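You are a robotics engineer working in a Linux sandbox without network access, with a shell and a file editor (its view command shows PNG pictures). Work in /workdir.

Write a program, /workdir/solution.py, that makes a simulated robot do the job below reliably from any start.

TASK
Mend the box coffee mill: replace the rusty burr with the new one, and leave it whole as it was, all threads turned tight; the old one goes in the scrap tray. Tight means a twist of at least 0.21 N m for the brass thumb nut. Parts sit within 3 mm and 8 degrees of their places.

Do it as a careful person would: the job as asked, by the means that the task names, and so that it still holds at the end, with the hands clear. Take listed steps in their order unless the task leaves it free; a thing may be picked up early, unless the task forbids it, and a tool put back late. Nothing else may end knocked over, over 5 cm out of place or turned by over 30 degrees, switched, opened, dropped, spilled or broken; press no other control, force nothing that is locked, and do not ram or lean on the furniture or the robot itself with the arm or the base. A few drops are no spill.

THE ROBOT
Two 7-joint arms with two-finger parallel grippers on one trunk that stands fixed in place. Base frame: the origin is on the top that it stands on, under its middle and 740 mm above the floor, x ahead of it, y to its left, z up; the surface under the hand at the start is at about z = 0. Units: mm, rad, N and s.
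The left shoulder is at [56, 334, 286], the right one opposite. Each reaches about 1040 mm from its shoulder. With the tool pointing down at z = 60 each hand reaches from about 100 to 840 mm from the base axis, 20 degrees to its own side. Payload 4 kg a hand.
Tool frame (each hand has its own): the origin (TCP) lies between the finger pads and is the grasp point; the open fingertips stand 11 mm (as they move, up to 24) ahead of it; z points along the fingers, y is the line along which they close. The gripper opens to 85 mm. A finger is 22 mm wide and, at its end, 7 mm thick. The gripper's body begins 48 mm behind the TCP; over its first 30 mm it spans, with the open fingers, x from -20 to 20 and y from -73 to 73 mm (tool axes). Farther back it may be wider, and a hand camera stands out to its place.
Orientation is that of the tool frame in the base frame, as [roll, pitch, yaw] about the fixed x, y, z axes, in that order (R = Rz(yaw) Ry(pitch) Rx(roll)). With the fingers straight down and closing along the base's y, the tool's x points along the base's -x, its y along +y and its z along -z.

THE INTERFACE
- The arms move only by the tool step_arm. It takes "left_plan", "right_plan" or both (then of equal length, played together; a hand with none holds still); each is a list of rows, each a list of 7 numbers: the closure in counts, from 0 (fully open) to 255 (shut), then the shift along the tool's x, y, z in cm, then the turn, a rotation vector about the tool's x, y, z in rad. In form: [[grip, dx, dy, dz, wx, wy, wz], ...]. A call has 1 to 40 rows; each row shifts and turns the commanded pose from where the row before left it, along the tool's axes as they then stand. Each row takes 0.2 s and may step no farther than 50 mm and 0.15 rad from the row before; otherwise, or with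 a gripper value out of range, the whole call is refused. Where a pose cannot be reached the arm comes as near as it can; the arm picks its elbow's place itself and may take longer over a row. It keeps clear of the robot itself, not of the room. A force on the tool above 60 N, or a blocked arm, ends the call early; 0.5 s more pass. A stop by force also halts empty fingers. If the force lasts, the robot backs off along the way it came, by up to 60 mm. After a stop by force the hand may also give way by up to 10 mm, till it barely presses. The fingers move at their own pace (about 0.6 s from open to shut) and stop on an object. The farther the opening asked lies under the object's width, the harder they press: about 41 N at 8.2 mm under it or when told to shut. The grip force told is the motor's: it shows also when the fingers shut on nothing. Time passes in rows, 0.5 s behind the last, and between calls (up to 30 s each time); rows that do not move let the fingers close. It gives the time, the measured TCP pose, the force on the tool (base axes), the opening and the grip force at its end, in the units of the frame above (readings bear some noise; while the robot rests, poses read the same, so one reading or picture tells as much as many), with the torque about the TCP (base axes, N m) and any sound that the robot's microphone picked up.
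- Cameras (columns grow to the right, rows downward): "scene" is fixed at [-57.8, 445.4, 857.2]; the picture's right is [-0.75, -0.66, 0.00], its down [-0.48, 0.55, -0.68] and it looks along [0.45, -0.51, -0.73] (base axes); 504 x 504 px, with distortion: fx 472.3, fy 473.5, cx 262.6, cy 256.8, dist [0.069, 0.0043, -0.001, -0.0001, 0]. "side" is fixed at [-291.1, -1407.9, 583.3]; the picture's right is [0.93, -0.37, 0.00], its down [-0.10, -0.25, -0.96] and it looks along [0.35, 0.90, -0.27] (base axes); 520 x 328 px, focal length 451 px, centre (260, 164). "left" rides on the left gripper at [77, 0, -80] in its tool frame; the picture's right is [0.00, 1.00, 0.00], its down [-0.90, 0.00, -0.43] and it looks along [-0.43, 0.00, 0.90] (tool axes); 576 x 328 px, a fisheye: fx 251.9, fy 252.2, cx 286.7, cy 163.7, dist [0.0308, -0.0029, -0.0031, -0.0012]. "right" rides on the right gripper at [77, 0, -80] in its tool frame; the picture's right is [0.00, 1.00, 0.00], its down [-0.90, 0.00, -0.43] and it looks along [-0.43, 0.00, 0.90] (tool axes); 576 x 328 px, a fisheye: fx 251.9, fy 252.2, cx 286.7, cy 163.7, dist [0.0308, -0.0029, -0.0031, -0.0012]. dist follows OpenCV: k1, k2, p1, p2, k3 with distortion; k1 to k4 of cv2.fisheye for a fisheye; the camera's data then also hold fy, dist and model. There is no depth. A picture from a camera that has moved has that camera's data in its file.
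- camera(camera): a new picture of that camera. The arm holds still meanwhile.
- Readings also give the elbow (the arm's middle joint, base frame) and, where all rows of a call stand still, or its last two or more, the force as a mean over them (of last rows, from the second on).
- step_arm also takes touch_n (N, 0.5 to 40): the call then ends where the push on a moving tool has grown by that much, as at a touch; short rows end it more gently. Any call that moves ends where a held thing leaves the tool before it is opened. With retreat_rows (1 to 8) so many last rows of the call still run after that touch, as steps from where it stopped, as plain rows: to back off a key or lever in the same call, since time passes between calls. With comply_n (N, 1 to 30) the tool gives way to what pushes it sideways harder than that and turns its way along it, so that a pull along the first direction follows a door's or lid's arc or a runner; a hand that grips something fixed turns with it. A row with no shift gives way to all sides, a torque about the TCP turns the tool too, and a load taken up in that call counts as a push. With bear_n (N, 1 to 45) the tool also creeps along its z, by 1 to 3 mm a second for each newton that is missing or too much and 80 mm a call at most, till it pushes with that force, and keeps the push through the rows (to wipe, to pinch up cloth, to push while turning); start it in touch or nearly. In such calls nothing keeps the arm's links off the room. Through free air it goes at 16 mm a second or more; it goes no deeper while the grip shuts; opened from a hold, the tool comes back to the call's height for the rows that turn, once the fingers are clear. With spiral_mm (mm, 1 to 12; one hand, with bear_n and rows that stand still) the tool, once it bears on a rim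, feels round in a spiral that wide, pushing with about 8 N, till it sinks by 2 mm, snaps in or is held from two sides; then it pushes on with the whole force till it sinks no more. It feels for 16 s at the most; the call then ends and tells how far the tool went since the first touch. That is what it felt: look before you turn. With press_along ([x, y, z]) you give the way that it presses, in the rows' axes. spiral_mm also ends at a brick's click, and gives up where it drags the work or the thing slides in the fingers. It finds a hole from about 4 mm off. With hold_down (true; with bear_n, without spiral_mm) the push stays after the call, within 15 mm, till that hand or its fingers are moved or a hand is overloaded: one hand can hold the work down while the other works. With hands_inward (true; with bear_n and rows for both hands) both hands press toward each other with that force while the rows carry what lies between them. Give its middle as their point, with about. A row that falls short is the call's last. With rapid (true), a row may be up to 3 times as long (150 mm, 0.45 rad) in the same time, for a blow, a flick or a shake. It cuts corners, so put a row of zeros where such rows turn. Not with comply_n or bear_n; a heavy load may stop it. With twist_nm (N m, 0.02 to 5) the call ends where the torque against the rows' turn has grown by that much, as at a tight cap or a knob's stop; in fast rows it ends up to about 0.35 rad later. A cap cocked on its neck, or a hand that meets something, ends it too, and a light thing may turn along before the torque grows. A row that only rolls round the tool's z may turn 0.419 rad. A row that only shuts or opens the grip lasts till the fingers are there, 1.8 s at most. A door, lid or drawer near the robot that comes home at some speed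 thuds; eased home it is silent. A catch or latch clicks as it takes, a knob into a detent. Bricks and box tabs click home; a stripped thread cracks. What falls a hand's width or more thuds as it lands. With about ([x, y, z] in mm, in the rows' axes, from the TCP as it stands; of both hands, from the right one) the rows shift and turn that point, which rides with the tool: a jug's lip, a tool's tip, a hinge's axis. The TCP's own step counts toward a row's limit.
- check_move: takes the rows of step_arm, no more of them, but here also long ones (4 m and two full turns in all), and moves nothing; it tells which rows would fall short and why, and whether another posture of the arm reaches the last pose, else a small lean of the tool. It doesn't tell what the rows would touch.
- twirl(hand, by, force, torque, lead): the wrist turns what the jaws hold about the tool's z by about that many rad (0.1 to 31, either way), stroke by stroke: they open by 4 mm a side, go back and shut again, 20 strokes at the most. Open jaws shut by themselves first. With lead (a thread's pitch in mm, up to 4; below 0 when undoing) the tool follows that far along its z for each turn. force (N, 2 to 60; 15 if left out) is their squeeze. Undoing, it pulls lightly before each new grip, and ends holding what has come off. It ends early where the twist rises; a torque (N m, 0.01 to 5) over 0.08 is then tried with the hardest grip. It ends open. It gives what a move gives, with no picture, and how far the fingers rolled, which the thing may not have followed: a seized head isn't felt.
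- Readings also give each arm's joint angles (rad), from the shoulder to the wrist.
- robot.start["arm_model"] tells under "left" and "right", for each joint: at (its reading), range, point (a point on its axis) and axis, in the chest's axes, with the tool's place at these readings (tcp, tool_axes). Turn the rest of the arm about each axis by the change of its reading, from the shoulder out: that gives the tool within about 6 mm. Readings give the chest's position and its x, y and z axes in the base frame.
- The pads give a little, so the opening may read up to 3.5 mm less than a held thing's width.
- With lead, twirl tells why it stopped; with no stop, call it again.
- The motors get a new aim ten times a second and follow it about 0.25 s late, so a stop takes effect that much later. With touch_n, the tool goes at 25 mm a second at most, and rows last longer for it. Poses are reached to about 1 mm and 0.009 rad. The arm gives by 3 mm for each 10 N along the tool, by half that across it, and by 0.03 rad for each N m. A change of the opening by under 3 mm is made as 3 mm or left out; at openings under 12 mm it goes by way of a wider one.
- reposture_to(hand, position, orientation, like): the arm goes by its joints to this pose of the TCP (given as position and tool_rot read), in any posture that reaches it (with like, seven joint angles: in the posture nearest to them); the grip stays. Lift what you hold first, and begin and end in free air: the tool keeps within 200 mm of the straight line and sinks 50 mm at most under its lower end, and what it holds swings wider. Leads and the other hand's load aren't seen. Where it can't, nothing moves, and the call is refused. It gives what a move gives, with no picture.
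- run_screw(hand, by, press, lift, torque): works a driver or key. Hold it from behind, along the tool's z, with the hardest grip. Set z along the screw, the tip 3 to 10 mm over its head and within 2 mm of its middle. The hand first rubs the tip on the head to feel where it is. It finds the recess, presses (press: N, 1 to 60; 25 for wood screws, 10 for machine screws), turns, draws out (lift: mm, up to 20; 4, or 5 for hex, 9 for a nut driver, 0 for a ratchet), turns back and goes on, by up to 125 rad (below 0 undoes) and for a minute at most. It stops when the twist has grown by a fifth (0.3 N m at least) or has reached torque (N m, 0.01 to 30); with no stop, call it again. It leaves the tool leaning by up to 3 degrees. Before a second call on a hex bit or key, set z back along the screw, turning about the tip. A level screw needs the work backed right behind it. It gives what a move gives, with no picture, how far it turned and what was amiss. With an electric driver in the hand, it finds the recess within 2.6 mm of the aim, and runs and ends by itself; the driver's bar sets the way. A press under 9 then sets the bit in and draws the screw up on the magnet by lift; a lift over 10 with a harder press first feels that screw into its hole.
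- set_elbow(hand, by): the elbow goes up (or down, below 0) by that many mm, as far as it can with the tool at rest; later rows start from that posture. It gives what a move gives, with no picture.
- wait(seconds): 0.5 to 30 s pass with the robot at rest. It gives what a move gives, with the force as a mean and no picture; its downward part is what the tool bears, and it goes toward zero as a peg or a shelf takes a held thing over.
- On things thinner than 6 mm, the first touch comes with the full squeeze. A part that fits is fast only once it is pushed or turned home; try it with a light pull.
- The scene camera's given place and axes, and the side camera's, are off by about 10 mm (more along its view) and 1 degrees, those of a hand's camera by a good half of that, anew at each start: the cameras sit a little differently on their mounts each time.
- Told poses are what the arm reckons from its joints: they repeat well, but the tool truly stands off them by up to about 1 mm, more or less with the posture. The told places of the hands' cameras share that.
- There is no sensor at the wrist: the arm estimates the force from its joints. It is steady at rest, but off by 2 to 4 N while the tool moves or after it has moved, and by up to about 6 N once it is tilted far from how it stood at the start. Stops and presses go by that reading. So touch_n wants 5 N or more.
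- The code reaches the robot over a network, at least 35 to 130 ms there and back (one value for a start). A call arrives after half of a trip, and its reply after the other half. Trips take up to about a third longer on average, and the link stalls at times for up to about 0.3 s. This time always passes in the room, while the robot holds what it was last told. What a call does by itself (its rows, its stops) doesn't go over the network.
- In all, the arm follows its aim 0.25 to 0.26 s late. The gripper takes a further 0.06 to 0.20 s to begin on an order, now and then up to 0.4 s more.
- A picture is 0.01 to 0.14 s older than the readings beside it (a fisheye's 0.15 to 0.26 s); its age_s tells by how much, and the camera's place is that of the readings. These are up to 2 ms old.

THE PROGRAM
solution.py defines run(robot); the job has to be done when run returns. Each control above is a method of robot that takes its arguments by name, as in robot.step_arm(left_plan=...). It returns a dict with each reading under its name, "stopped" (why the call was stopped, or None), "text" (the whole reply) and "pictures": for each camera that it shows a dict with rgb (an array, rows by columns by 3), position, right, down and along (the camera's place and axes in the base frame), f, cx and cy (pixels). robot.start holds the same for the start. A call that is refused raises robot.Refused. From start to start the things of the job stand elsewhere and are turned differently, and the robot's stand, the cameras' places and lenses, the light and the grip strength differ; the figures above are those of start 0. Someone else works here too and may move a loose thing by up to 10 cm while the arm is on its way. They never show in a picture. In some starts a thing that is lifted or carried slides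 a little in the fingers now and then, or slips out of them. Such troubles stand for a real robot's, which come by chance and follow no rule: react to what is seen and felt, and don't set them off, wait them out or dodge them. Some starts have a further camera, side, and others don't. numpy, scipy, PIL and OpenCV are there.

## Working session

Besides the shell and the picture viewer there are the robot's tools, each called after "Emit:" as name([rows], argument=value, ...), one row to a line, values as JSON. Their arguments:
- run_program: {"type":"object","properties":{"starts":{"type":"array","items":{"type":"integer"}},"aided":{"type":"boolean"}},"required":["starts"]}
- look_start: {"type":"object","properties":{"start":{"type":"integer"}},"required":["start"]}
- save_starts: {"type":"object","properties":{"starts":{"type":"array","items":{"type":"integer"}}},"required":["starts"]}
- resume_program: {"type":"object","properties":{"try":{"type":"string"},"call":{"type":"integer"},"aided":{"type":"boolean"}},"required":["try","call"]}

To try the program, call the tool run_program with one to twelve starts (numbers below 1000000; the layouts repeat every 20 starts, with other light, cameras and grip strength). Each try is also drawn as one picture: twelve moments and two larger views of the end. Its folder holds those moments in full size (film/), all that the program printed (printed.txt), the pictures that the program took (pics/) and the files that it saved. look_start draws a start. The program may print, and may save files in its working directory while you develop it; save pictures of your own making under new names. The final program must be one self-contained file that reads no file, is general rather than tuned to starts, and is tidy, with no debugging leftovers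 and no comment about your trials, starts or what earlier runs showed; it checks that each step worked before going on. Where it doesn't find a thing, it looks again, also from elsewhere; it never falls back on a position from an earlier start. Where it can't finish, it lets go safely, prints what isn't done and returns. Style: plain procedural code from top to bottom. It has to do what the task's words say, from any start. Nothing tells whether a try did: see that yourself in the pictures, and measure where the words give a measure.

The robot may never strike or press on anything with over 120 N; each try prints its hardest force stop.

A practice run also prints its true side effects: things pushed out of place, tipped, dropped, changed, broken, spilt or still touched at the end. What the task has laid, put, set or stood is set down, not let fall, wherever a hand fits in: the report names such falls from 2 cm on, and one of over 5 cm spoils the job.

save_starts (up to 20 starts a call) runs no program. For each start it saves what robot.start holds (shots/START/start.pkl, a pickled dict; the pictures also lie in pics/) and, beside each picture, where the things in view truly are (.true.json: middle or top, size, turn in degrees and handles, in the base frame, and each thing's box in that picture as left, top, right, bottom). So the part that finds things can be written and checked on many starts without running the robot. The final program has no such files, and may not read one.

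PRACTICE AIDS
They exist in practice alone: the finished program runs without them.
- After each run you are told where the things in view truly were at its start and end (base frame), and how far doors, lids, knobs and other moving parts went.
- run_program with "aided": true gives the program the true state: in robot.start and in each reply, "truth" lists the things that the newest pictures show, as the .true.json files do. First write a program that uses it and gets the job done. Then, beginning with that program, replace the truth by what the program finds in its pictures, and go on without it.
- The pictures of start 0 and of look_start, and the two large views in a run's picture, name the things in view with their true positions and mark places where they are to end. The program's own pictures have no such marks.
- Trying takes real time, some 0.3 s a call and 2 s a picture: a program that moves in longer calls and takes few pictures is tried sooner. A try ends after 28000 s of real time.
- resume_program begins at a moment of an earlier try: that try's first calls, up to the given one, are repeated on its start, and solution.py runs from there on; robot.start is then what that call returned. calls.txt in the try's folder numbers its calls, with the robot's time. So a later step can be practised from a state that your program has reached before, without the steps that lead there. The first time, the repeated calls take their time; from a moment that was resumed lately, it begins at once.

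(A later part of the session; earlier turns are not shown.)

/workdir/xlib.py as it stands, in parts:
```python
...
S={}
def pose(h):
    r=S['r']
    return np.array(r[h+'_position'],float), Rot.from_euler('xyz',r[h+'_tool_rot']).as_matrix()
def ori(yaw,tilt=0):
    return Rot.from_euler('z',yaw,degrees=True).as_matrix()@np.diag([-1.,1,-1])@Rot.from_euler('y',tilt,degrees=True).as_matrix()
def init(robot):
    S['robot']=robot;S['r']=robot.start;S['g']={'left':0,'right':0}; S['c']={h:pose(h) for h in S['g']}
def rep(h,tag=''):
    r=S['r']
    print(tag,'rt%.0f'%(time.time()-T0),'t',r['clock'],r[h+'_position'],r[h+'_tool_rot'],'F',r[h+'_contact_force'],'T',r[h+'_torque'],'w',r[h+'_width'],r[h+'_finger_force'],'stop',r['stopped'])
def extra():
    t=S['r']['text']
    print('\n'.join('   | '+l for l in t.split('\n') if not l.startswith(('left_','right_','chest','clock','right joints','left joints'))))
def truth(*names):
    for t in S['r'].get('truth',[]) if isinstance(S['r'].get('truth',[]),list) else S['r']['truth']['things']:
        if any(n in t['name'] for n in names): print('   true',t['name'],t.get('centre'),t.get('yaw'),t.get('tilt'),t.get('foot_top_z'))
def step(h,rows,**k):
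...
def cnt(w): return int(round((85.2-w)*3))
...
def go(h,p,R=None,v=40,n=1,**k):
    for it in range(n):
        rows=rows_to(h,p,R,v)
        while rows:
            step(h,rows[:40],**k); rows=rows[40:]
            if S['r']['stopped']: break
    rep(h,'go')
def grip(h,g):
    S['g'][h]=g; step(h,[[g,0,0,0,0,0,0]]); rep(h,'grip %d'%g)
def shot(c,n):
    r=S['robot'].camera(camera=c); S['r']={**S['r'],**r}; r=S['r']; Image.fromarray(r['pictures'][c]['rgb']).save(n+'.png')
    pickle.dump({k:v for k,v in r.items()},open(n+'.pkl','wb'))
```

```bash
cd /workdir; cut -c1-150 runs/008*/printed.txt | grep -v '^$'
```

```text
   | right hand out of reach, approached as far as the arm can: row 1 (row 1: joint 6, 7 at its end (1 is at the shoulder); short by 11.0 mm and 0.0 r
go rt125 t 273.9 [313.6, 129.1, 209.3] [-3.138, 0.0, -1.258] F [0.7, -0.8, -1.8] T [-0.11, 0.23, -0.08] w 27.6 23.6 stop None
   | right hand out of reach, approached as far as the arm can: row 1 (row 1: joint 6, 7 at its end (1 is at the shoulder); short by 2.0 mm and 0.122 
go rt126 t 274.6 [313.2, 128.3, 209.1] [-3.138, 0.0, -1.26] F [0.9, -0.3, -1.3] T [-0.18, 0.24, -0.17] w 27.6 23.3 stop None
go rt132 t 278.3 [315.0, 130.0, 240.9] [3.135, 0.002, -3.134] F [0.4, 0.8, -0.7] T [-0.18, 0.37, -0.07] w 27.6 24.9 stop None
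go rt135 t 280.9 [420.2, -58.4, 239.0] [3.136, 0.002, -3.136] F [1.4, -0.1, -1.2] T [-0.06, 0.22, 0.1] w 27.6 23.0 stop None
go rt138 t 283.2 [420.1, -58.3, 42.5] [3.135, 0.002, -3.136] F [0.3, -0.1, -0.6] T [-0.08, 0.33, -0.16] w 27.6 23.1 stop None
   | stopped in row 4 (right hand): the force on the tool changed by as much as was asked; the commanded pose now lies on the row's line, as far along
go rt141 t 284.6 [420.2, -58.1, 37.5] [3.135, 0.002, -3.135] F [0.6, 0.4, 2.0] T [-0.07, 0.27, 0.05] w 27.6 23.4 stop stopped in row 4 (right hand): t
grip 121 rt143 t 285.6 [420.1, -58.1, 37.4] [3.134, 0.002, -3.136] F [1.1, 0.1, 1.7] T [-0.06, 0.28, 0.06] w 45.3 0.1 stop None
go rt144 t 286.8 [420.2, -60.2, 97.2] [-3.142, -0.005, 3.14] F [1.5, 0.5, -0.6] T [-0.09, 0.28, -0.19] w 45.3 0.0 stop None
   true brass thumb nut [421.0, -58.0, 17.0] -5.0 0 [8.0, 26.0]
go rt148 t 289.7 [317.2, 129.7, 238.8] [-3.142, -0.005, 3.14] F [0.2, -0.3, 1.0] T [-0.12, 0.02, 0.05] w 45.3 0.1 stop None
go rt150 t 291.4 [316.0, 130.3, 189.6] [-3.142, -0.005, 3.14] F [1.3, -0.4, -1.2] T [-0.1, 0.34, 0.0] w 45.3 0.1 stop None
go rt154 t 294.9 [315.1, 130.1, 200.3] [-3.138, 0.003, 1.565] F [0.7, 0.0, -0.3] T [-0.04, 0.38, 0.17] w 45.3 0.1 stop None
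go rt155 t 296.0 [315.3, 130.0, 160.1] [-3.138, 0.003, 1.569] F [0.2, -0.5, 1.1] T [-0.01, 0.34, 0.05] w 45.3 0.0 stop None
grip 220 rt158 t 297.4 [314.9, 130.0, 160.1] [-3.136, 0.003, 1.569] F [-0.8, 0.0, 1.3] T [-0.02, 0.25, 0.11] w 22.0 40.4 stop None
   true crank handle [315.0, 116.0, 148.0] -91.0 3 [131.0, 166.0]
go rt163 t 299.3 [315.5, 130.6, 196.1] [-3.138, 0.003, 1.569] F [-0.5, -0.1, -1.3] T [0.07, 0.11, -0.17] w 22.0 40.7 stop None
   true spacer sleeve [314.0, 130.0, 118.0] -90.0 0 [102.0, 134.0]
   true crank handle [315.0, 116.0, 184.0] -91.0 3 [166.0, 202.0]
go rt167 t 300.9 [330.3, -9.6, 240.6] [-3.136, 0.002, 1.569] F [0.1, -0.5, -2.6] T [-0.06, 0.47, -0.11] w 22.0 40.6 stop None
go rt170 t 302.7 [329.4, -10.6, 39.9] [-3.14, 0.002, 1.569] F [1.2, -0.5, -1.8] T [-0.04, 0.27, -0.14] w 22.0 40.4 stop None
   | stopped in row 4 (right hand): the force on the tool changed by as much as was asked; the commanded pose now lies on the row's line, as far along
go rt173 t 304.1 [330.2, -9.6, 34.1] [-3.14, 0.003, 1.569] F [2.3, 0.6, 1.1] T [-0.27, 0.39, -0.01] w 22.0 40.1 stop stopped in row 4 (right hand): th
grip 136 rt175 t 305.3 [330.2, -9.6, 34.0] [-3.14, 0.003, 1.569] F [2.3, 0.7, 0.6] T [-0.21, 0.37, -0.01] w 40.0 0.0 stop None
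go rt176 t 306.4 [329.8, -10.5, 94.4] [3.14, 0.0, 1.571] F [0.8, -1.3, -2.3] T [0.17, 0.21, 0.01] w 40.0 0.1 stop None
   true crank handle [330.0, -23.0, 23.0] -91.0 0 [8.0, 38.0]
go rt179 t 309.1 [316.5, 128.9, 240.0] [3.14, 0.0, 1.569] F [0.9, 0.8, -0.4] T [-0.3, 0.1, -0.14] w 40.0 0.1 stop None
go rt181 t 310.8 [316.0, 128.4, 139.6] [3.141, 0.002, 1.569] F [1.8, 0.2, -0.2] T [-0.2, 0.36, -0.05] w 40.0 0.1 stop None
grip 220 rt183 t 312.0 [315.2, 128.4, 139.4] [3.141, 0.002, 1.572] F [-2.2, -0.2, 0.2] T [-0.18, 0.33, -0.01] w 20.1 36.2 stop None
   true spacer sleeve [315.0, 130.0, 118.0] -90.0 0 [102.0, 134.0]
go rt190 t 314.2 [315.7, 128.2, 204.6] [3.14, 0.0, 1.571] F [0.6, 0.6, -0.2] T [-0.05, 0.21, 0.22] w 20.1 36.4 stop None
   true spacer sleeve [316.0, 130.0, 183.0] -90.0 0 [167.0, 199.0]
go rt194 t 316.0 [420.4, 8.2, 239.6] [3.141, 0.0, 1.571] F [-0.4, 1.5, -1.4] T [-0.43, 0.22, -0.08] w 20.1 36.4 stop None
go rt197 t 317.5 [419.9, 9.1, 50.9] [3.14, 0.002, 1.571] F [2.2, 1.7, 1.1] T [-0.55, 0.43, 0.08] w 20.1 36.2 stop None
   | stopped in row 5 (right hand): the force on the tool changed by as much as was asked; the commanded pose now lies on the row's line, as far along
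go rt200 t 319.1 [420.7, 8.8, 45.3] [3.14, 0.002, 1.571] F [1.8, 0.3, -0.6] T [-0.18, 0.41, 0.02] w 20.1 36.5 stop stopped in row 5 (right hand): the 
grip 136 rt201 t 320.1 [420.7, 8.8, 45.2] [3.14, 0.002, 1.571] F [2.0, 0.4, -1.0] T [-0.18, 0.39, 0.02] w 39.7 0.2 stop None
go rt202 t 321.8 [419.8, 9.5, 106.1] [3.14, 0.0, 1.571] F [0.8, -0.6, -0.4] T [0.02, 0.35, 0.07] w 39.7 0.0 stop None
   true spacer sleeve [421.0, 10.0, 24.0] -90.0 0 [8.0, 40.0]
go rt205 t 323.8 [315.0, 130.1, 240.6] [3.14, 0.0, 1.571] F [1.5, -0.8, 0.6] T [-0.05, 0.31, -0.17] w 39.7 0.0 stop None
grip 0 rt207 t 325.1 [314.8, 129.7, 240.4] [3.14, -0.002, 1.571] F [1.6, -0.7, 0.4] T [-0.01, 0.39, -0.04] w 84.9 0.1 stop None
go rt208 t 326.9 [314.7, 129.9, 128.0] [3.141, -0.002, 1.571] F [0.7, 0.9, 1.4] T [-0.26, 0.3, 0.15] w 84.9 0.1 stop None
grip 40 rt213 t 328.6 [314.6, 129.9, 128.0] [3.14, -0.002, 1.571] F [1.0, 1.1, 1.5] T [-0.33, 0.33, 0.15] w 80.0 40.5 stop None
   true brass hopper [315.0, 130.0, 110.0] -90.0 0 [92.0, 128.0]
go rt219 t 331.0 [315.0, 129.8, 204.9] [3.14, -0.002, 1.571] F [0.7, -0.4, -2.0] T [-0.09, 0.3, -0.21] w 80.0 39.6 stop None
   true grinding ring [315.0, 130.0, 79.0] -90.0 0 [66.0, 92.0]
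   true brass hopper [315.0, 130.0, 187.0] -90.0 0 [169.0, 205.0]
   | right hand out of reach, approached as far as the arm can: row 5 (row 5: joint 4 at its end (1 is at the shoulder); short by 10.0 mm and 0.0 rad)
go rt225 t 334.2 [376.2, 281.1, 239.3] [3.139, -0.005, 1.571] F [2.9, -0.2, -1.5] T [-0.12, 0.4, 0.06] w 80.0 40.0 stop None
go rt228 t 336.1 [380.3, 289.9, 49.9] [-3.141, -0.001, 1.569] F [0.1, 0.5, -2.6] T [-0.18, 0.12, 0.1] w 80.0 40.0 stop None
   | stopped in row 5 (right hand): the force on the tool changed by as much as was asked; the commanded pose now lies on the row's line, as far along
go rt232 t 337.7 [380.0, 290.5, 44.1] [-3.141, -0.001, 1.569] F [0.3, -0.6, -0.7] T [-0.05, 0.21, -0.05] w 80.0 40.7 stop stopped in row 5 (right hand
grip 1 rt233 t 338.7 [380.0, 290.5, 44.1] [-3.141, -0.001, 1.569] F [0.4, -0.2, -0.4] T [-0.08, 0.22, -0.04] w 85.2 0.0 stop None
go rt234 t 339.8 [380.0, 289.5, 104.1] [-3.141, -0.001, 1.569] F [1.4, -1.6, 0.0] T [0.21, 0.53, 0.09] w 85.2 0.0 stop None
   true brass hopper [380.0, 291.0, 26.0] -90.0 0 [8.0, 44.0]
go rt239 t 342.5 [315.7, 130.1, 239.0] [-3.141, -0.001, 1.569] F [0.7, -0.3, 0.2] T [0.0, 0.47, 0.1] w 85.2 0.0 stop None
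go rt240 t 343.7 [315.4, 52.3, 149.5] [3.14, -0.003, 1.569] F [1.5, -0.6, 0.0] T [-0.02, 0.34, -0.01] w 85.2 0.0 stop None
```

```bash
cd /workdir/runs/008_start0; cat > /workdir/crops.py <<'E'
import sys
from PIL import Image
# crops.py out cols scale x0,y0,x1,y1 files...   (file may be name:x0,y0,x1,y1)
out=sys.argv[1];cols=int(sys.argv[2]);sc=float(sys.argv[3]);box=tuple(map(int,sys.argv[4].split(',')));ims=[]
for f in sys.argv[5:]:
    b=box
    if ':' in f: f,b=f.split(':'); b=tuple(map(int,b.split(',')))
    i=Image.open(f).convert('RGB').crop(b); ims.append(i.resize((int(i.width*sc),int(i.height*sc)),Image.BICUBIC))
w=max(i.width for i in ims);h=max(i.height for i in ims)
W=Image.new('RGB',(w*cols,h*((len(ims)+cols-1)//cols)))
for k,i in enumerate(ims): W.paste(i,((k%cols)*w,(k//cols)*h))
W.save(out)
E
python3 /workdir/crops.py /tmp/a.png 4 1.7 165,70,405,310 c0.png c2.png c3.png s2.png s3.png h0.png h2.png h3.png r0.png:165,0,405,240 nut.png ../007_start0/q.png
```

```text
(no output)
```

View /tmp/a.png

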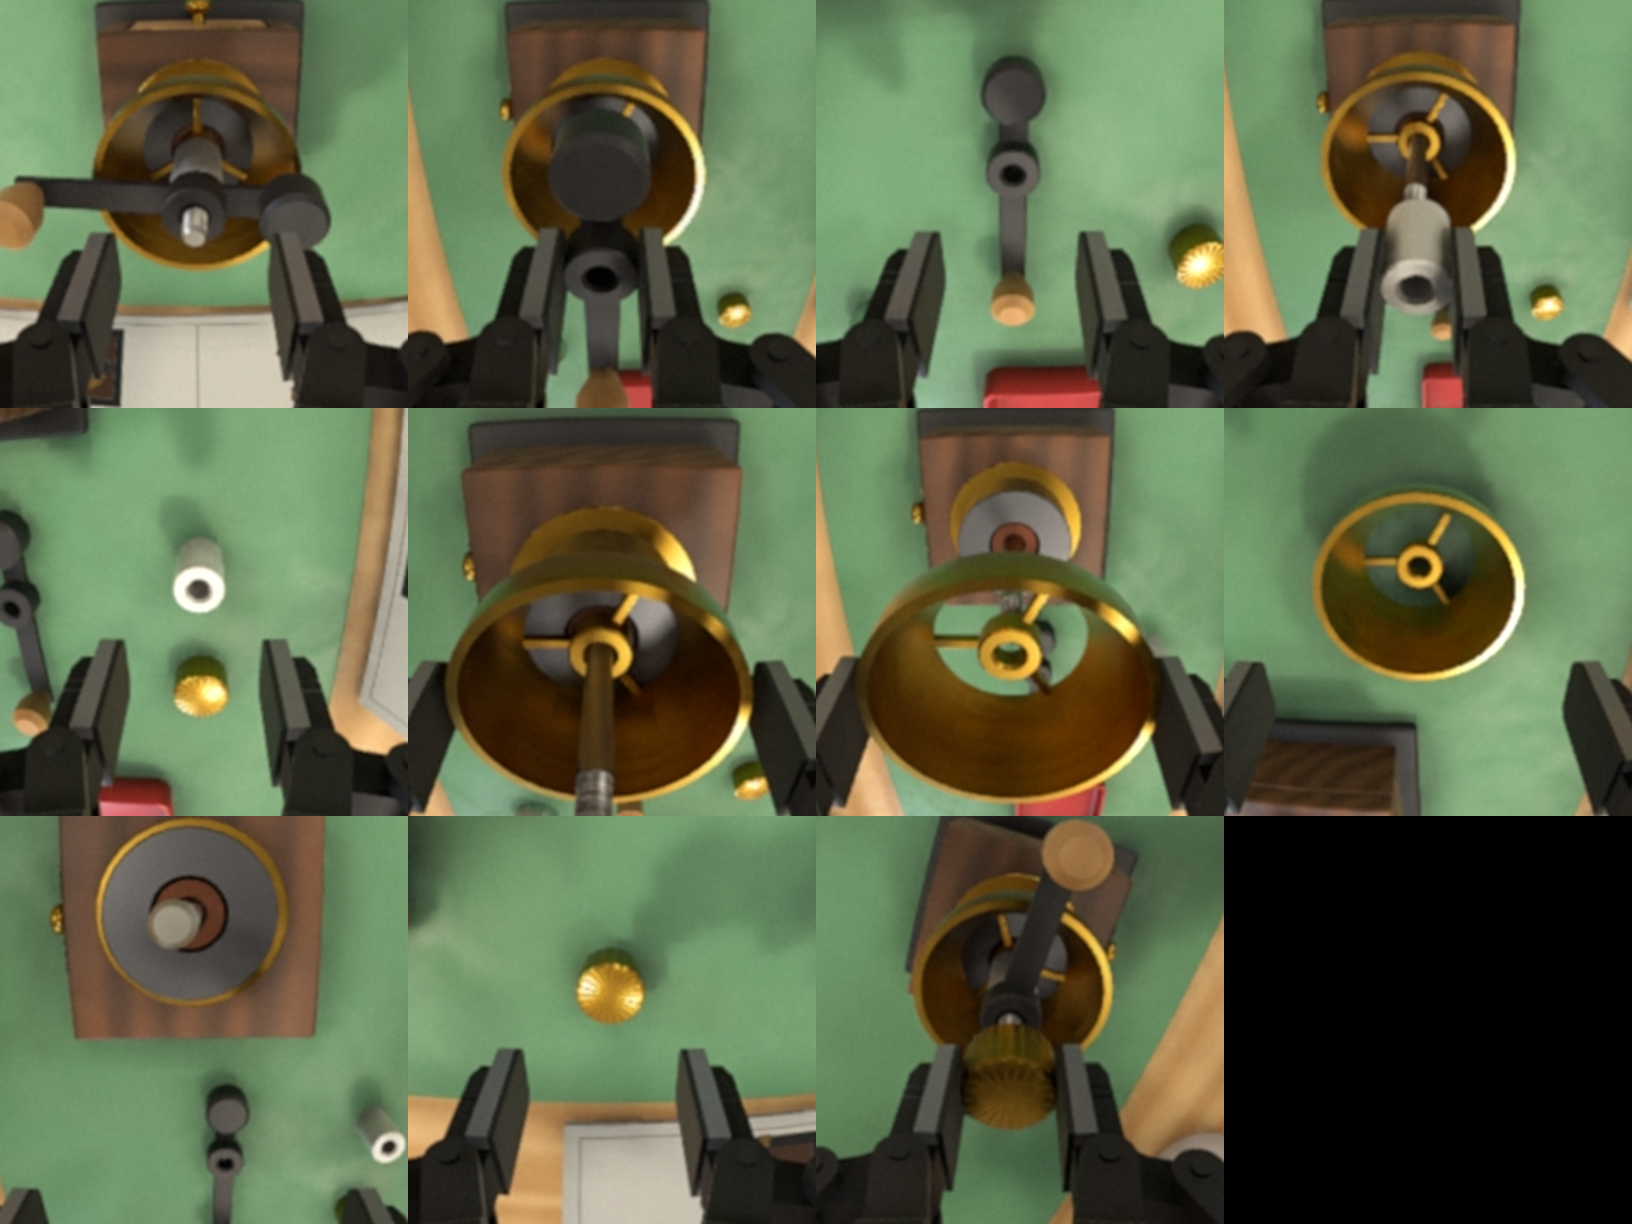

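```bash
cd /workdir; tail -2 runs/008*/calls.txt; python3 - <<'E'
s=open('xlib.py').read()
s=s.replace("""    rep(h,'go')
""","""    if S.get('v') or S['r']['stopped']: rep(h,'go')
""")
s=s.replace("'stop',r['stopped'])","'STOP' if r['stopped'] else '')")
s=s.replace("""    print('\\n'.join('   | '+l for l""","""    [print('   | '+l[:170]) for l""").replace("""'left joints'))))""","""'left joints'))]""")
open('xlib.py','w').write(s)
E
grep -n -A3 "def extra" xlib.py
cat > e.py <<'E'
def run(robot):
    init(robot)
    h='right'
    R=ori(-90,44)
    go(h,[315,100,200],ori(-90)); go(h,[315,100,200],R); grip(h,cnt(75)); go(h,[315,127,190],R); shot(h,'r0')
    go(h,[315,127,90],R,v=15); shot(h,'r1'); shot('scene','sc'); grip(h,cnt(48)); truth('ring','burr')
    go(h,[315,127,190],R,v=10); shot(h,'r2'); truth('ring','burr'); rep(h)
    go(h,[220,-3,190],R); go(h,[220,-3,38],R); go(h,[220,-3,26],R,v=3,touch_n=5); grip(h,cnt(75)); go(h,[220,-3,90],R); shot(h,'r3'); truth('ring')
    go(h,[220,-3,200],R); go(h,[315,40,200],R); go(h,[315,60,110],ori(-90,80)); shot(h,'b0'); go(h,[315,60,150],R); grip(h,cnt(55))
    go(h,[315,122,190],R); go(h,[315,122,92.5],R,v=15); shot(h,'b1'); grip(h,cnt(27)); shot(h,'b2'); truth('rusty')
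    go(h,[315,122,195],R,v=10); shot(h,'b3'); truth('rusty'); rep(h)
    go('left',[400,300,260],ori(30,0)); go('left',[400,300,230],ori(60,60)); shot('left','b4')
E
cat xlib.py e.py > solution.py
```

```text
92 343.7 s step_arm
93 343.8 s camera
17:def extra():
18-    t=S['r']['text']
19-    [print('   | '+l[:170]) for l in t.split('\n') if not l.startswith(('left_','right_','chest','clock','right joints','left joints'))]
20-def truth(*names):
```

Emit:
resume_program(try="008_start0", call=93, aided=true)

```text
start 0: the program ran to its end; ended at 382 s after 34 calls; force stops 0; side effects: mill burr old is still touched; picture: runs/009_start0/film.png
truly, at the start (base frame, mm): new burr middle [254.0, -111.0, 20.0], turned -8.0 degrees; grinding ring middle [315.0, 130.0, 79.0], turned -90.0 degrees; brass hopper middle [315.0, 130.0, 110.0], turned -90.0 degrees; spacer sleeve middle [315.0, 130.0, 118.0], turned -90.0 degrees; crank handle middle [315.0, 116.0, 149.0], turned -90.0 degrees; brass thumb nut middle [315.0, 130.0, 157.0], turned -90.0 degrees; rusty burr middle [315.0, 130.0, 78.0], turned -90.0 degrees; scrap tray inside top [355.0, -200.0, 12.0], turned -90.0 degrees; scrap tray middle [355.0, -200.0, 20.0], turned -90.0 degrees; box coffee mill leaflet middle [606.0, 127.0, 133.0], turned -89.0 degrees; box mill body middle [315.0, 130.0, 84.0], turned -90.0 degrees; box mill drawer middle [308.0, 130.0, 31.0], slid to 0.0 (shut 0.0, open 60.0); green board middle [335.0, 130.0, 4.0], turned -90.0 degrees; blue napkin middle [334.0, -421.0, 25.0], its own corners [[350.0, -389.0, 1.0], [444.0, -429.0, 1.0], [366.0, -370.0, 36.0], [214.0, -402.0, 30.0]], 18% lying open
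truly, at the end (base frame, mm): new burr middle [254.0, -111.0, 20.0], turned -8.0 degrees; grinding ring middle [223.0, 1.0, 21.0], turned -90.0 degrees; brass hopper middle [380.0, 291.0, 26.0], turned -90.0 degrees; spacer sleeve middle [421.0, 10.0, 24.0], turned -90.0 degrees; crank handle middle [330.0, -23.0, 23.0], turned -91.0 degrees; brass thumb nut middle [421.0, -58.0, 17.0], turned -5.0 degrees; rusty burr middle [315.0, 130.0, 181.0], turned -90.0 degrees; scrap tray inside top [355.0, -200.0, 12.0], turned -90.0 degrees; box mill body middle [315.0, 130.0, 84.0], turned -90.0 degrees; box mill drawer middle [308.0, 130.0, 31.0], slid to 0.0 (shut 0.0, open 60.0); green board middle [335.0, 130.0, 4.0], turned -90.0 degrees; box coffee mill leaflet middle [606.0, 127.0, 133.0], turned -89.0 degrees; scrap tray middle [355.0, -200.0, 20.0], turned -90.0 degrees
truly, parts that move: box mill drawer slides from 0 (shut) to 60 (open) mm: 0 at the start, 0 to 0 on the way, 0 at the end
grip 31 rt109 t 347.5 [314.9, 100.8, 199.9] [-3.133, -0.763, 1.572] F [1.3, 0.6, -2.9] T [0.24, 0.39, -0.06] w 75.3 0.1 
grip 112 rt121 t 352.9 [314.5, 126.2, 90.0] [-3.131, -0.763, 1.562] F [0.2, 2.9, -1.9] T [-0.13, 0.34, -0.02] w 56.1 33.4 
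   true new burr [254.0, -111.0, 20.0] -8.0 0 [8.0, 32.0]
   true grinding ring [315.0, 130.0, 79.0] -90.0 0 [66.0, 92.0]
   true rusty burr [315.0, 130.0, 78.0] -90.0 0 [66.0, 90.0]
   true new burr [254.0, -111.0, 20.0] -8.0 0 [8.0, 32.0]
   true grinding ring [316.0, 130.0, 179.0] -89.0 0 [166.0, 192.0]
   true rusty burr [315.0, 130.0, 78.0] -90.0 0 [66.0, 90.0]
 rt128 t 355.6 [315.5, 126.4, 190.6] [-3.133, -0.763, 1.571] F [1.6, 1.6, -5.6] T [0.06, 0.63, -0.21] w 56.1 33.7 
   | right hand out of reach, approached as far as the arm can: row 1 (row 1: joint 4 at its end (1 is at the shoulder); short by 37.0 mm and 0.0 rad)
   | right hand out of reach, approached as far as the arm can: row 4 (row 4: joint 4 at its end (1 is at the shoulder); short by 5.0 mm and 0.0 rad)
   | right hand out of reach, approached as far as the arm can: row 4 (row 4: joint 4 at its end (1 is at the shoulder); short by 5.0 mm and 0.0 rad)
grip 31 rt140 t 362.7 [223.5, -1.2, 173.9] [-3.121, -0.752, 1.567] F [0.5, 2.0, -1.6] T [0.11, 0.37, -0.22] w 74.7 0.1 
   | right hand out of reach, approached as far as the arm can: row 1 (row 1: joint 4 at its end (1 is at the shoulder); short by 24.0 mm and 0.017 rad)
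   true grinding ring [223.0, 1.0, 21.0] -90.0 0 [8.0, 34.0]
grip 91 rt150 t 370.1 [315.8, 59.8, 150.0] [-3.141, -0.763, 1.574] F [1.6, 2.2, -2.0] T [-0.12, 0.52, -0.14] w 54.2 0.1 
grip 175 rt158 t 374.6 [315.2, 122.1, 92.6] [-3.141, -0.763, 1.576] F [1.6, 0.8, -0.9] T [0.11, 0.65, -0.05] w 36.9 39.2 
   true rusty burr [315.0, 130.0, 78.0] -90.0 0 [66.0, 90.0]
   true rusty burr [316.0, 130.0, 181.0] -90.0 0 [169.0, 193.0]
 rt166 t 377.6 [315.7, 122.0, 195.4] [-3.141, -0.763, 1.575] F [-0.6, 0.1, -4.1] T [0.0, 0.3, -0.35] w 36.9 39.2
```

```bash
cd /workdir; cd runs/009*; python3 /workdir/crops.py /tmp/a.png 4 1.7 165,88,405,328 r0.png r1.png r2.png r3.png b0.png:165,0,405,240 b1.png b3.png b4.png:165,0,405,240 sc.png:130,180,370,420
```

```text
(no output)
```

View /tmp/a.png

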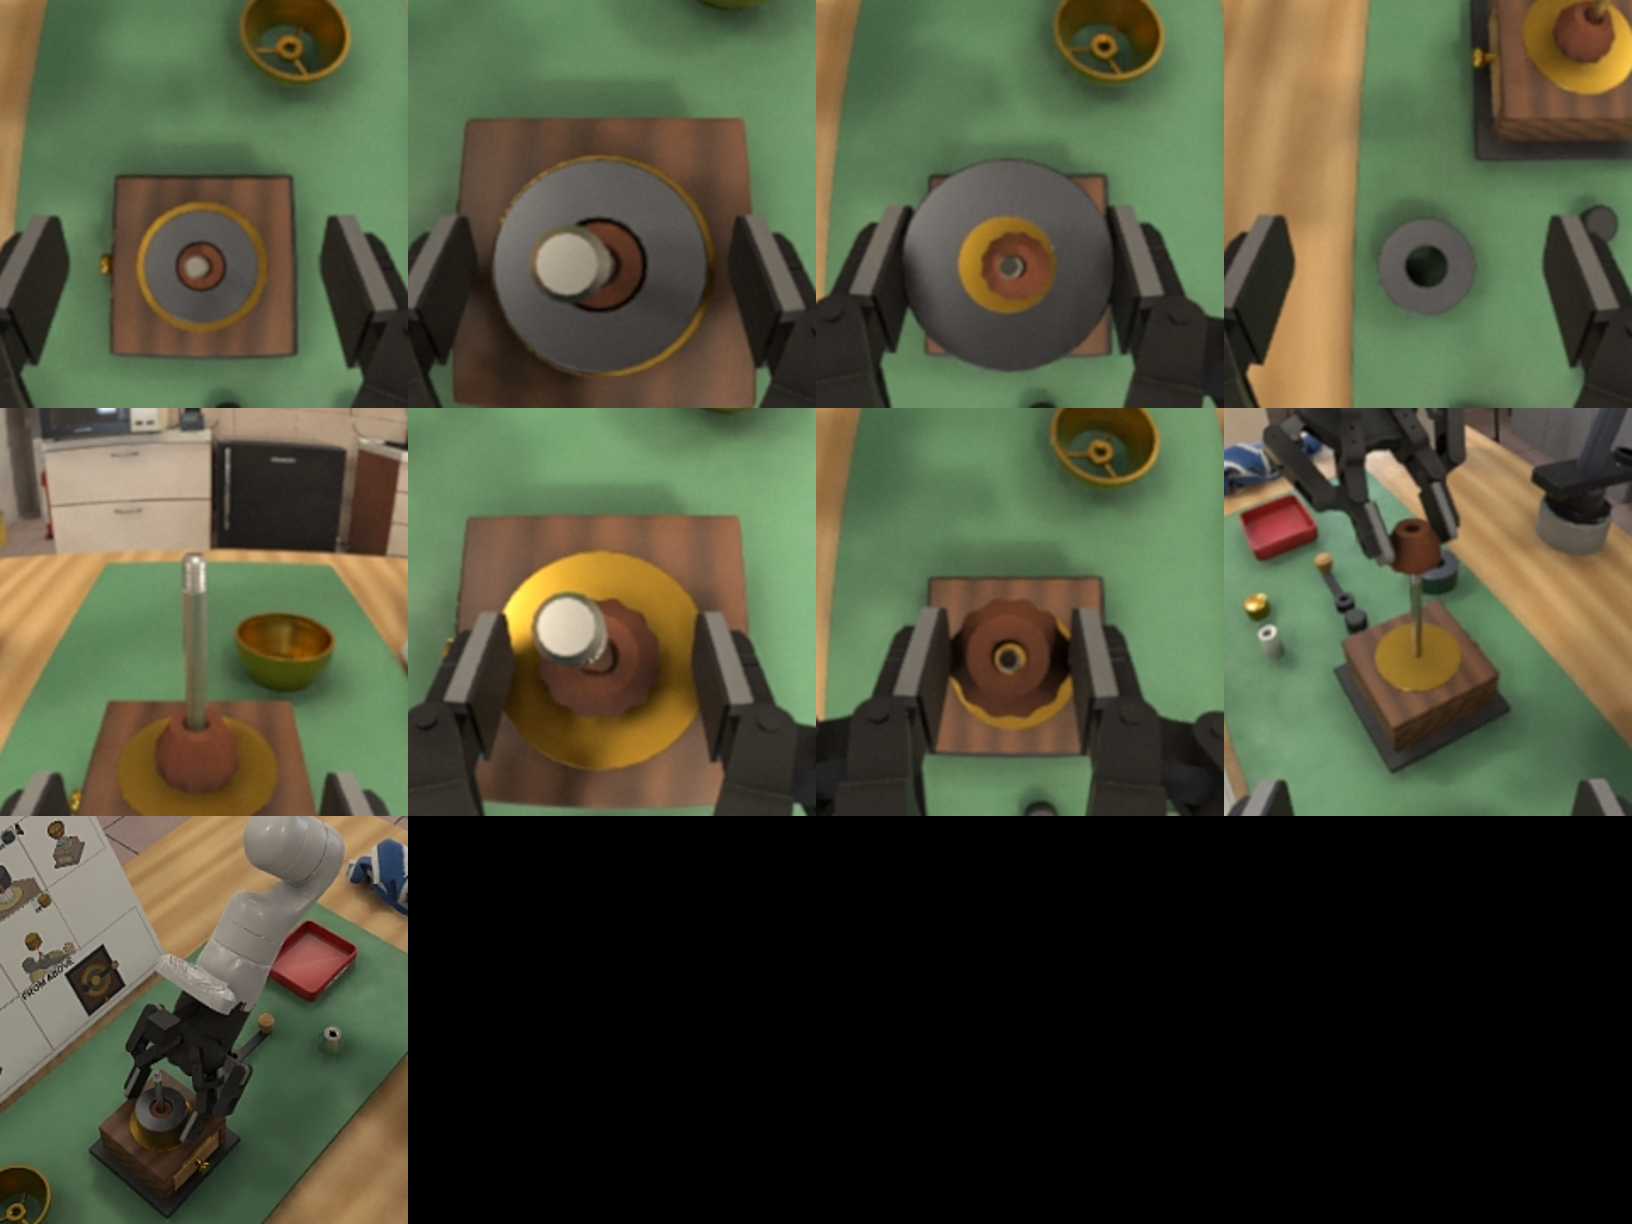

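```bash
cd /workdir; tail -5 runs/009*/calls.txt; 
cat > e.py <<'E'
def run(robot):
    init(robot)
    h='right'; S['g'][h]=cnt(27)
    R=ori(-90,44)
    for dx,dy in [(0,0),(1.5,0),(0,2),(-2.5,0),(0,-3),(3,3)]:
        go(h,[315+dx,122+dy,192],R); rep(h,'OFF %s %s'%(dx,dy))
        go(h,[315+dx,122+dy,178],R,v=2,touch_n=8); rep(h,'  end')
        if S['r']['stopped']:
            step(h,[[S['g'][h],0,0,0,0,0,0]]*2,bear_n=8,spiral_mm=5,press_along=list(map(float,R.T@[0,0,-1]))); rep(h,'  spiral')
        shot(h,'i'); 
        for t in S['r']['truth']:
            if t['name']=='rusty burr': print('   true',t['centre'],t['tilt'])
        p,_=pose(h); go(h,[p[0],p[1],195],R,v=15)
E
cat xlib.py e.py > solution.py
```

```text
123 377.6 s step_arm
124 377.6 s camera
125 379.4 s step_arm
126 381.8 s step_arm
127 381.9 s camera
```

Emit:
resume_program(try="009_start0", call=124, aided=true)

```text
start 0: the program ran to its end; ended at 424 s after 26 calls; force stops 0; side effects: mill burr old is still touched; picture: runs/010_start0/film.png
truly, at the start (base frame, mm): new burr middle [254.0, -111.0, 20.0], turned -8.0 degrees; grinding ring middle [315.0, 130.0, 79.0], turned -90.0 degrees; brass hopper middle [315.0, 130.0, 110.0], turned -90.0 degrees; spacer sleeve middle [315.0, 130.0, 118.0], turned -90.0 degrees; crank handle middle [315.0, 116.0, 149.0], turned -90.0 degrees; brass thumb nut middle [315.0, 130.0, 157.0], turned -90.0 degrees; rusty burr middle [315.0, 130.0, 78.0], turned -90.0 degrees; scrap tray inside top [355.0, -200.0, 12.0], turned -90.0 degrees; scrap tray middle [355.0, -200.0, 20.0], turned -90.0 degrees; box coffee mill leaflet middle [606.0, 127.0, 133.0], turned -89.0 degrees; box mill body middle [315.0, 130.0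, 84.0], turned -90.0 degrees; box mill drawer middle [308.0, 130.0, 31.0], slid to 0.0 (shut 0.0, open 60.0); green board middle [335.0, 130.0, 4.0], turned -90.0 degrees; blue napkin middle [334.0, -421.0, 25.0], its own corners [[350.0, -389.0, 1.0], [444.0, -429.0, 1.0], [366.0, -370.0, 36.0], [214.0, -402.0, 30.0]], 18% lying open
truly, at the end (base frame, mm): new burr middle [254.0, -111.0, 20.0], turned -8.0 degrees; grinding ring middle [230.0, 6.0, 21.0], turned -85.0 degrees; brass hopper middle [380.0, 291.0, 26.0], turned -90.0 degrees; spacer sleeve middle [421.0, 10.0, 24.0], turned -90.0 degrees; crank handle middle [330.0, -23.0, 23.0], turned -91.0 degrees; brass thumb nut middle [421.0, -58.0, 17.0], turned -5.0 degrees; rusty burr middle [315.0, 130.0, 180.0], turned -90.0 degrees; scrap tray inside top [355.0, -200.0, 12.0], turned -90.0 degrees; box mill body middle [315.0, 130.0, 84.0], turned -90.0 degrees; box mill drawer middle [308.0, 130.0, 31.0], slid to 0.0 (shut 0.0, open 60.0); green board middle [335.0, 130.0, 4.0], turned -90.0 degrees; box coffee mill leaflet middle [606.0, 127.0, 133.0], turned -89.0 degrees; scrap tray middle [355.0, -200.0, 20.0], turned -90.0 degrees
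truly, parts that move: box mill drawer slides from 0 (shut) to 60 (open) mm: 0 at the start, 0 to 0 on the way, 0 at the end
0, 0.33, -0.17] w 36.9 36.6 
  end rt53 t 380.7 [315.3, 122.5, 177.5] [-3.141, -0.764, 1.573] F [1.5, 1.1, -2.8] T [-0.04, 0.4, 0.06] w 36.9 36.7 
   true [315.0, 131.0, 163.0] 0
OFF 1.5 0 rt58 t 382.6 [316.3, 122.0, 191.9] [-3.141, -0.764, 1.573] F [0.6, 0.7, -2.6] T [-0.01, 0.51, -0.18] w 36.9 36.4 
  end rt61 t 384.6 [315.5, 122.4, 177.4] [-3.14, -0.764, 1.573] F [-1.1, 0.3, -1.2] T [-0.08, 0.29, 0.01] w 36.9 36.5 
   true [316.0, 131.0, 163.0] 0
OFF 0 2 rt66 t 386.7 [314.0, 124.2, 191.7] [3.142, -0.764, 1.572] F [0.5, 0.6, -2.9] T [0.15, 0.3, -0.23] w 36.9 36.8 
   | stopped in row 7 (right hand): the force on the tool changed by as much as was asked; the commanded pose now lies on the row's line, as far along as the tool got
go rt69 t 388.6 [314.9, 122.9, 183.5] [3.142, -0.764, 1.572] F [2.1, 0.6, -5.3] T [0.18, 0.63, 0.03] w 36.9 36.5 STOP
  end rt69 t 388.6 [314.9, 122.9, 183.5] [3.142, -0.764, 1.572] F [2.1, 0.6, -5.3] T [0.18, 0.63, 0.03] w 36.9 36.5 STOP
   | the right tool went since the first touch: [-0.1, -0.7, -68.8]
  spiral rt84 t 398.0 [314.8, 122.2, 104.5] [-3.141, -0.77, 1.574] F [1.0, 0.6, -3.8] T [0.23, 0.61, -0.04] w 36.9 37.4 
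   true [315.0, 131.0, 90.0] 0
OFF -2.5 0 rt90 t 401.0 [312.5, 121.5, 191.7] [3.141, -0.772, 1.574] F [0.7, 1.9, -1.8] T [-0.21, 0.63, -0.11] w 36.9 37.2 
  end rt94 t 402.9 [313.4, 121.4, 178.4] [3.138, -0.772, 1.574] F [4.6, 3.0, -1.5] T [-0.36, 0.68, -0.06] w 36.9 37.1 
   true [314.0, 130.0, 164.0] 0
OFF 0 -3 rt99 t 404.9 [314.7, 118.4, 191.8] [-3.142, -0.771, 1.574] F [-0.7, 1.4, -3.0] T [-0.11, 0.29, -0.33] w 36.9 36.9 
  end rt103 t 406.9 [314.6, 120.7, 179.0] [3.14, -0.777, 1.576] F [2.0, 6.1, -1.1] T [0.19, 0.59, -0.12] w 36.9 36.6 
   true [315.0, 129.0, 165.0] 1
OFF 3 3 rt109 t 408.8 [317.5, 124.2, 192.1] [3.141, -0.77, 1.574] F [-0.4, 1.1, -3.5] T [-0.06, 0.29, -0.36] w 36.9 36.7 
   | stopped in row 6 (right hand): the force on the tool changed by as much as was asked; the commanded pose now lies on the row's line, as far along as the tool got
go rt113 t 410.6 [317.4, 124.0, 186.0] [3.141, -0.77, 1.574] F [0.8, 1.3, -1.3] T [-0.23, 0.42, 0.07] w 36.9 36.8 STOP
  end rt113 t 410.6 [317.4, 124.0, 186.0] [3.141, -0.77, 1.574] F [0.8, 1.3, -1.3] T [-0.23, 0.42, 0.07] w 36.9 36.8 STOP
   | the right tool went since the first touch: [-2.9, -1.9, -80.0]
  spiral rt147 t 422.2 [314.6, 122.1, 106.1] [3.133, -0.775, 1.579] F [1.3, 1.7, -2.2] T [-0.09, 0.52, -0.04] w 36.9 37.7 
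   true [315.0, 131.0, 92.0] 0
```

```bash
cd /workdir; cut -c1-200 runs/010*/printed.txt | head -14
```

```text
OFF 0 0 rt51 t 378.7 [314.7, 122.9, 191.3] [-3.141, -0.764, 1.573] F [-0.4, 1.0, -3.5] T [0.0, 0.33, -0.17] w 36.9 36.6 
  end rt53 t 380.7 [315.3, 122.5, 177.5] [-3.141, -0.764, 1.573] F [1.5, 1.1, -2.8] T [-0.04, 0.4, 0.06] w 36.9 36.7 
   true [315.0, 131.0, 163.0] 0
OFF 1.5 0 rt58 t 382.6 [316.3, 122.0, 191.9] [-3.141, -0.764, 1.573] F [0.6, 0.7, -2.6] T [-0.01, 0.51, -0.18] w 36.9 36.4 
  end rt61 t 384.6 [315.5, 122.4, 177.4] [-3.14, -0.764, 1.573] F [-1.1, 0.3, -1.2] T [-0.08, 0.29, 0.01] w 36.9 36.5 
   true [316.0, 131.0, 163.0] 0
OFF 0 2 rt66 t 386.7 [314.0, 124.2, 191.7] [3.142, -0.764, 1.572] F [0.5, 0.6, -2.9] T [0.15, 0.3, -0.23] w 36.9 36.8 
   | stopped in row 7 (right hand): the force on the tool changed by as much as was asked; the commanded pose now lies on the row's line, as far along as the tool got
go rt69 t 388.6 [314.9, 122.9, 183.5] [3.142, -0.764, 1.572] F [2.1, 0.6, -5.3] T [0.18, 0.63, 0.03] w 36.9 36.5 STOP
  end rt69 t 388.6 [314.9, 122.9, 183.5] [3.142, -0.764, 1.572] F [2.1, 0.6, -5.3] T [0.18, 0.63, 0.03] w 36.9 36.5 STOP
   | the right tool went since the first touch: [-0.1, -0.7, -68.8]
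  spiral rt84 t 398.0 [314.8, 122.2, 104.5] [-3.141, -0.77, 1.574] F [1.0, 0.6, -3.8] T [0.23, 0.61, -0.04] w 36.9 37.4 
   true [315.0, 131.0, 90.0] 0
OFF -2.5 0 rt90 t 401.0 [312.5, 121.5, 191.7] [3.141, -0.772, 1.574] F [0.7, 1.9, -1.8] T [-0.21, 0.63, -0.11] w 36.9 37.2 
```

```bash
cd /workdir
cat > e.py <<'E'
def run(robot):
    init(robot)
    h='right'; G=cnt(22); S['g'][h]=G
    step(h,[[G,0,0,0,0,0,0.4]]*2)
    p,R=pose(h); yaw=np.degrees(S['r']['right_tool_rot'][2])-180
    go(h,[315,130,192],ori(yaw)); print(yaw,S['r']['right_joint angles'])
    go(h,[315,130,175],None,v=2,touch_n=6); shot(h,'i'); truth('nut')
    for k in range(9):
        step(h,[[S['g'][h],0,0,0,0,0,0.4]]*13,bear_n=5,twist_nm=0.25); rep(h,'stroke'); print(S['r']['right_joint angles'])
        stop=S['r']['stopped']
        shot(h,'i'); truth('nut','crank')
        if stop: break
        grip(h,cnt(40)); step(h,[[S['g'][h],0,0,0,0,0,-0.4]]*13); p,R=pose(h); go(h,[315,130,p[2]],ori(yaw)); grip(h,G)
    for k in range(8):
        step(h,[[G,0,0,0,0,0,0.04],[G,0,0,0,0,0,0],[G,0,0,0,0,0,0]]); rep(h,'tight')
    shot(h,'i'); truth('nut','crank','body')
    grip(h,cnt(40))
E
cat xlib.py e.py > solution.py
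```

```text
(no output)
```

Emit:
resume_program(try="007_start0", call=40, aided=true)

```text
start 0: the program ran to its end; ended at 407 s after 52 calls; force stops 0; side effects: none; picture: runs/011_start0/film.png
truly, at the start (base frame, mm): new burr middle [254.0, -111.0, 20.0], turned -8.0 degrees; grinding ring middle [315.0, 130.0, 79.0], turned -90.0 degrees; brass hopper middle [315.0, 130.0, 110.0], turned -90.0 degrees; spacer sleeve middle [315.0, 130.0, 118.0], turned -90.0 degrees; crank handle middle [315.0, 116.0, 149.0], turned -90.0 degrees; brass thumb nut middle [315.0, 130.0, 157.0], turned -90.0 degrees; rusty burr middle [315.0, 130.0, 78.0], turned -90.0 degrees; scrap tray inside top [355.0, -200.0, 12.0], turned -90.0 degrees; scrap tray middle [355.0, -200.0, 20.0], turned -90.0 degrees; box coffee mill leaflet middle [606.0, 127.0, 133.0], turned -89.0 degrees; box mill body middle [315.0, 130.0, 84.0], turned -90.0 degrees; box mill drawer middle [308.0, 130.0, 31.0], slid to 0.0 (shut 0.0, open 60.0); green board middle [335.0, 130.0, 4.0], turned -90.0 degrees; blue napkin middle [334.0, -421.0, 25.0], its own corners [[350.0, -389.0, 1.0], [444.0, -429.0, 1.0], [366.0, -370.0, 36.0], [214.0, -402.0, 30.0]], 18% lying open
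truly, at the end (base frame, mm): new burr middle [254.0, -111.0, 20.0], turned -9.0 degrees; grinding ring middle [315.0, 130.0, 79.0], turned -90.0 degrees; brass hopper middle [315.0, 130.0, 110.0], turned -90.0 degrees; spacer sleeve middle [315.0, 130.0, 118.0], turned -131.0 degrees; crank handle middle [328.0, 126.0, 149.0], turned -20.0 degrees; brass thumb nut middle [315.0, 130.0, 157.0], turned 145.0 degrees; rusty burr middle [315.0, 130.0, 78.0], turned -90.0 degrees; scrap tray inside top [355.0, -200.0, 12.0], turned -90.0 degrees; box mill body middle [315.0, 130.0, 84.0], turned -90.0 degrees; box mill drawer middle [308.0, 130.0, 31.0], slid to 0.0 (shut 0.0, open 60.0); green board middle [335.0, 130.0, 4.0], turned -90.0 degrees; box coffee mill leaflet middle [606.0, 127.0, 133.0], turned -89.0 degrees; scrap tray middle [355.0, -200.0, 20.0], turned -90.0 degrees
truly, parts that move: box mill drawer slides from 0 (shut) to 60 (open) mm: 0 at the start, 0 to 0 on the way, 0 at the end
.0 0 [150.0, 168.0]
grip 136 rt320 t 359.5 [315.1, 129.8, 159.5] [-3.138, -0.005, -0.97] F [0.3, 0.6, -0.2] T [-0.04, 0.35, -0.02] w 39.7 0.1 
grip 190 rt342 t 366.7 [315.0, 130.7, 155.0] [3.138, 0.004, -2.063] F [-1.6, 2.8, -0.4] T [-0.2, 0.03, 0.05] w 27.3 24.2 
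stroke rt393 t 375.1 [315.0, 130.4, 153.7] [-3.138, 0.002, -0.977] F [-2.9, -1.7, 5.7] T [-0.07, 0.27, -0.08] w 27.3 24.1 
[0.939, 0.66, -0.209, 1.447, 0.148, 1.045, -2.157]
   true crank handle [328.0, 124.0, 148.0] -26.0 2 [132.0, 165.0]
   true brass thumb nut [315.0, 130.0, 158.0] 71.0 0 [149.0, 167.0]
grip 136 rt401 t 376.7 [314.9, 130.4, 153.6] [-3.138, 0.002, -0.979] F [0.1, -1.0, 0.1] T [-0.03, 0.24, -0.04] w 39.7 0.0 
grip 190 rt429 t 383.9 [314.7, 129.8, 147.5] [3.136, 0.0, -2.06] F [-2.4, 0.8, 0.2] T [0.12, 0.17, -0.07] w 27.3 20.2 
   | stopped in row 13 (right hand): the torque grew by the amount asked; the commanded pose is now the measured one
stroke rt501 t 396.5 [315.1, 129.9, 146.0] [-3.14, 0.004, -0.543] F [0.5, 1.3, 0.1] T [-0.18, 0.12, -0.02] w 26.4 18.3 STOP
[0.848, 0.693, -0.363, 1.45, 0.262, 1.045, -1.808]
   true crank handle [329.0, 129.0, 149.0] -4.0 1 [132.0, 165.0]
   true brass thumb nut [315.0, 130.0, 157.0] 163.0 0 [148.0, 166.0]
tight rt510 t 397.9 [315.1, 129.9, 146.0] [-3.14, 0.004, -0.578] F [0.8, 0.9, 0.0] T [-0.15, 0.26, -0.02] w 26.4 18.7 
tight rt517 t 399.1 [315.1, 129.9, 146.0] [-3.14, 0.005, -0.614] F [0.6, 0.9, 0.1] T [-0.19, 0.14, 0.08] w 26.4 19.3 
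tight rt523 t 400.3 [315.1, 129.9, 145.9] [-3.14, 0.004, -0.66] F [0.7, 1.5, 0.2] T [-0.22, 0.25, 0.02] w 26.4 18.9 
tight rt529 t 401.4 [315.1, 129.9, 145.9] [-3.14, 0.005, -0.7] F [1.4, 1.6, 1.3] T [-0.4, 0.6, 0.07] w 26.4 18.4 
tight rt536 t 402.6 [315.1, 129.9, 145.9] [-3.14, 0.005, -0.738] F [2.4, 1.5, 1.7] T [-0.21, 0.55, -0.01] w 26.4 18.5 
tight rt542 t 403.8 [315.1, 129.9, 145.9] [-3.14, 0.005, -0.777] F [2.2, 2.0, 0.7] T [-0.43, 0.62, 0.01] w 26.4 18.2 
tight rt549 t 404.9 [315.1, 129.9, 145.9] [-3.14, 0.005, -0.817] F [0.6, 1.2, 0.9] T [-0.14, 0.4, 0.01] w 26.4 18.4 
tight rt555 t 406.1 [315.1, 129.9, 145.9] [-3.14, 0.005, -0.855] F [1.4, 1.6, 0.2] T [-0.13, 0.27, 0.03] w 26.4 18.6 
   true crank handle [328.0, 126.0, 149.0] -20.0 1 [133.0, 165.0]
   true brass thumb nut [315.0, 130.0, 157.0] 145.0 0 [148.0, 166.0]
   true box mill body [315.0, 130.0, 84.0] -90.0 0 [8.0, 160.0]
grip 136 rt561 t 407.2 [315.1, 129.9, 145.9] [-3.14, 0.005, -0.855] F [1.1, 1.3, 0.2] T [-0.17, 0.31, 0.05] w 40.0 0.1
```

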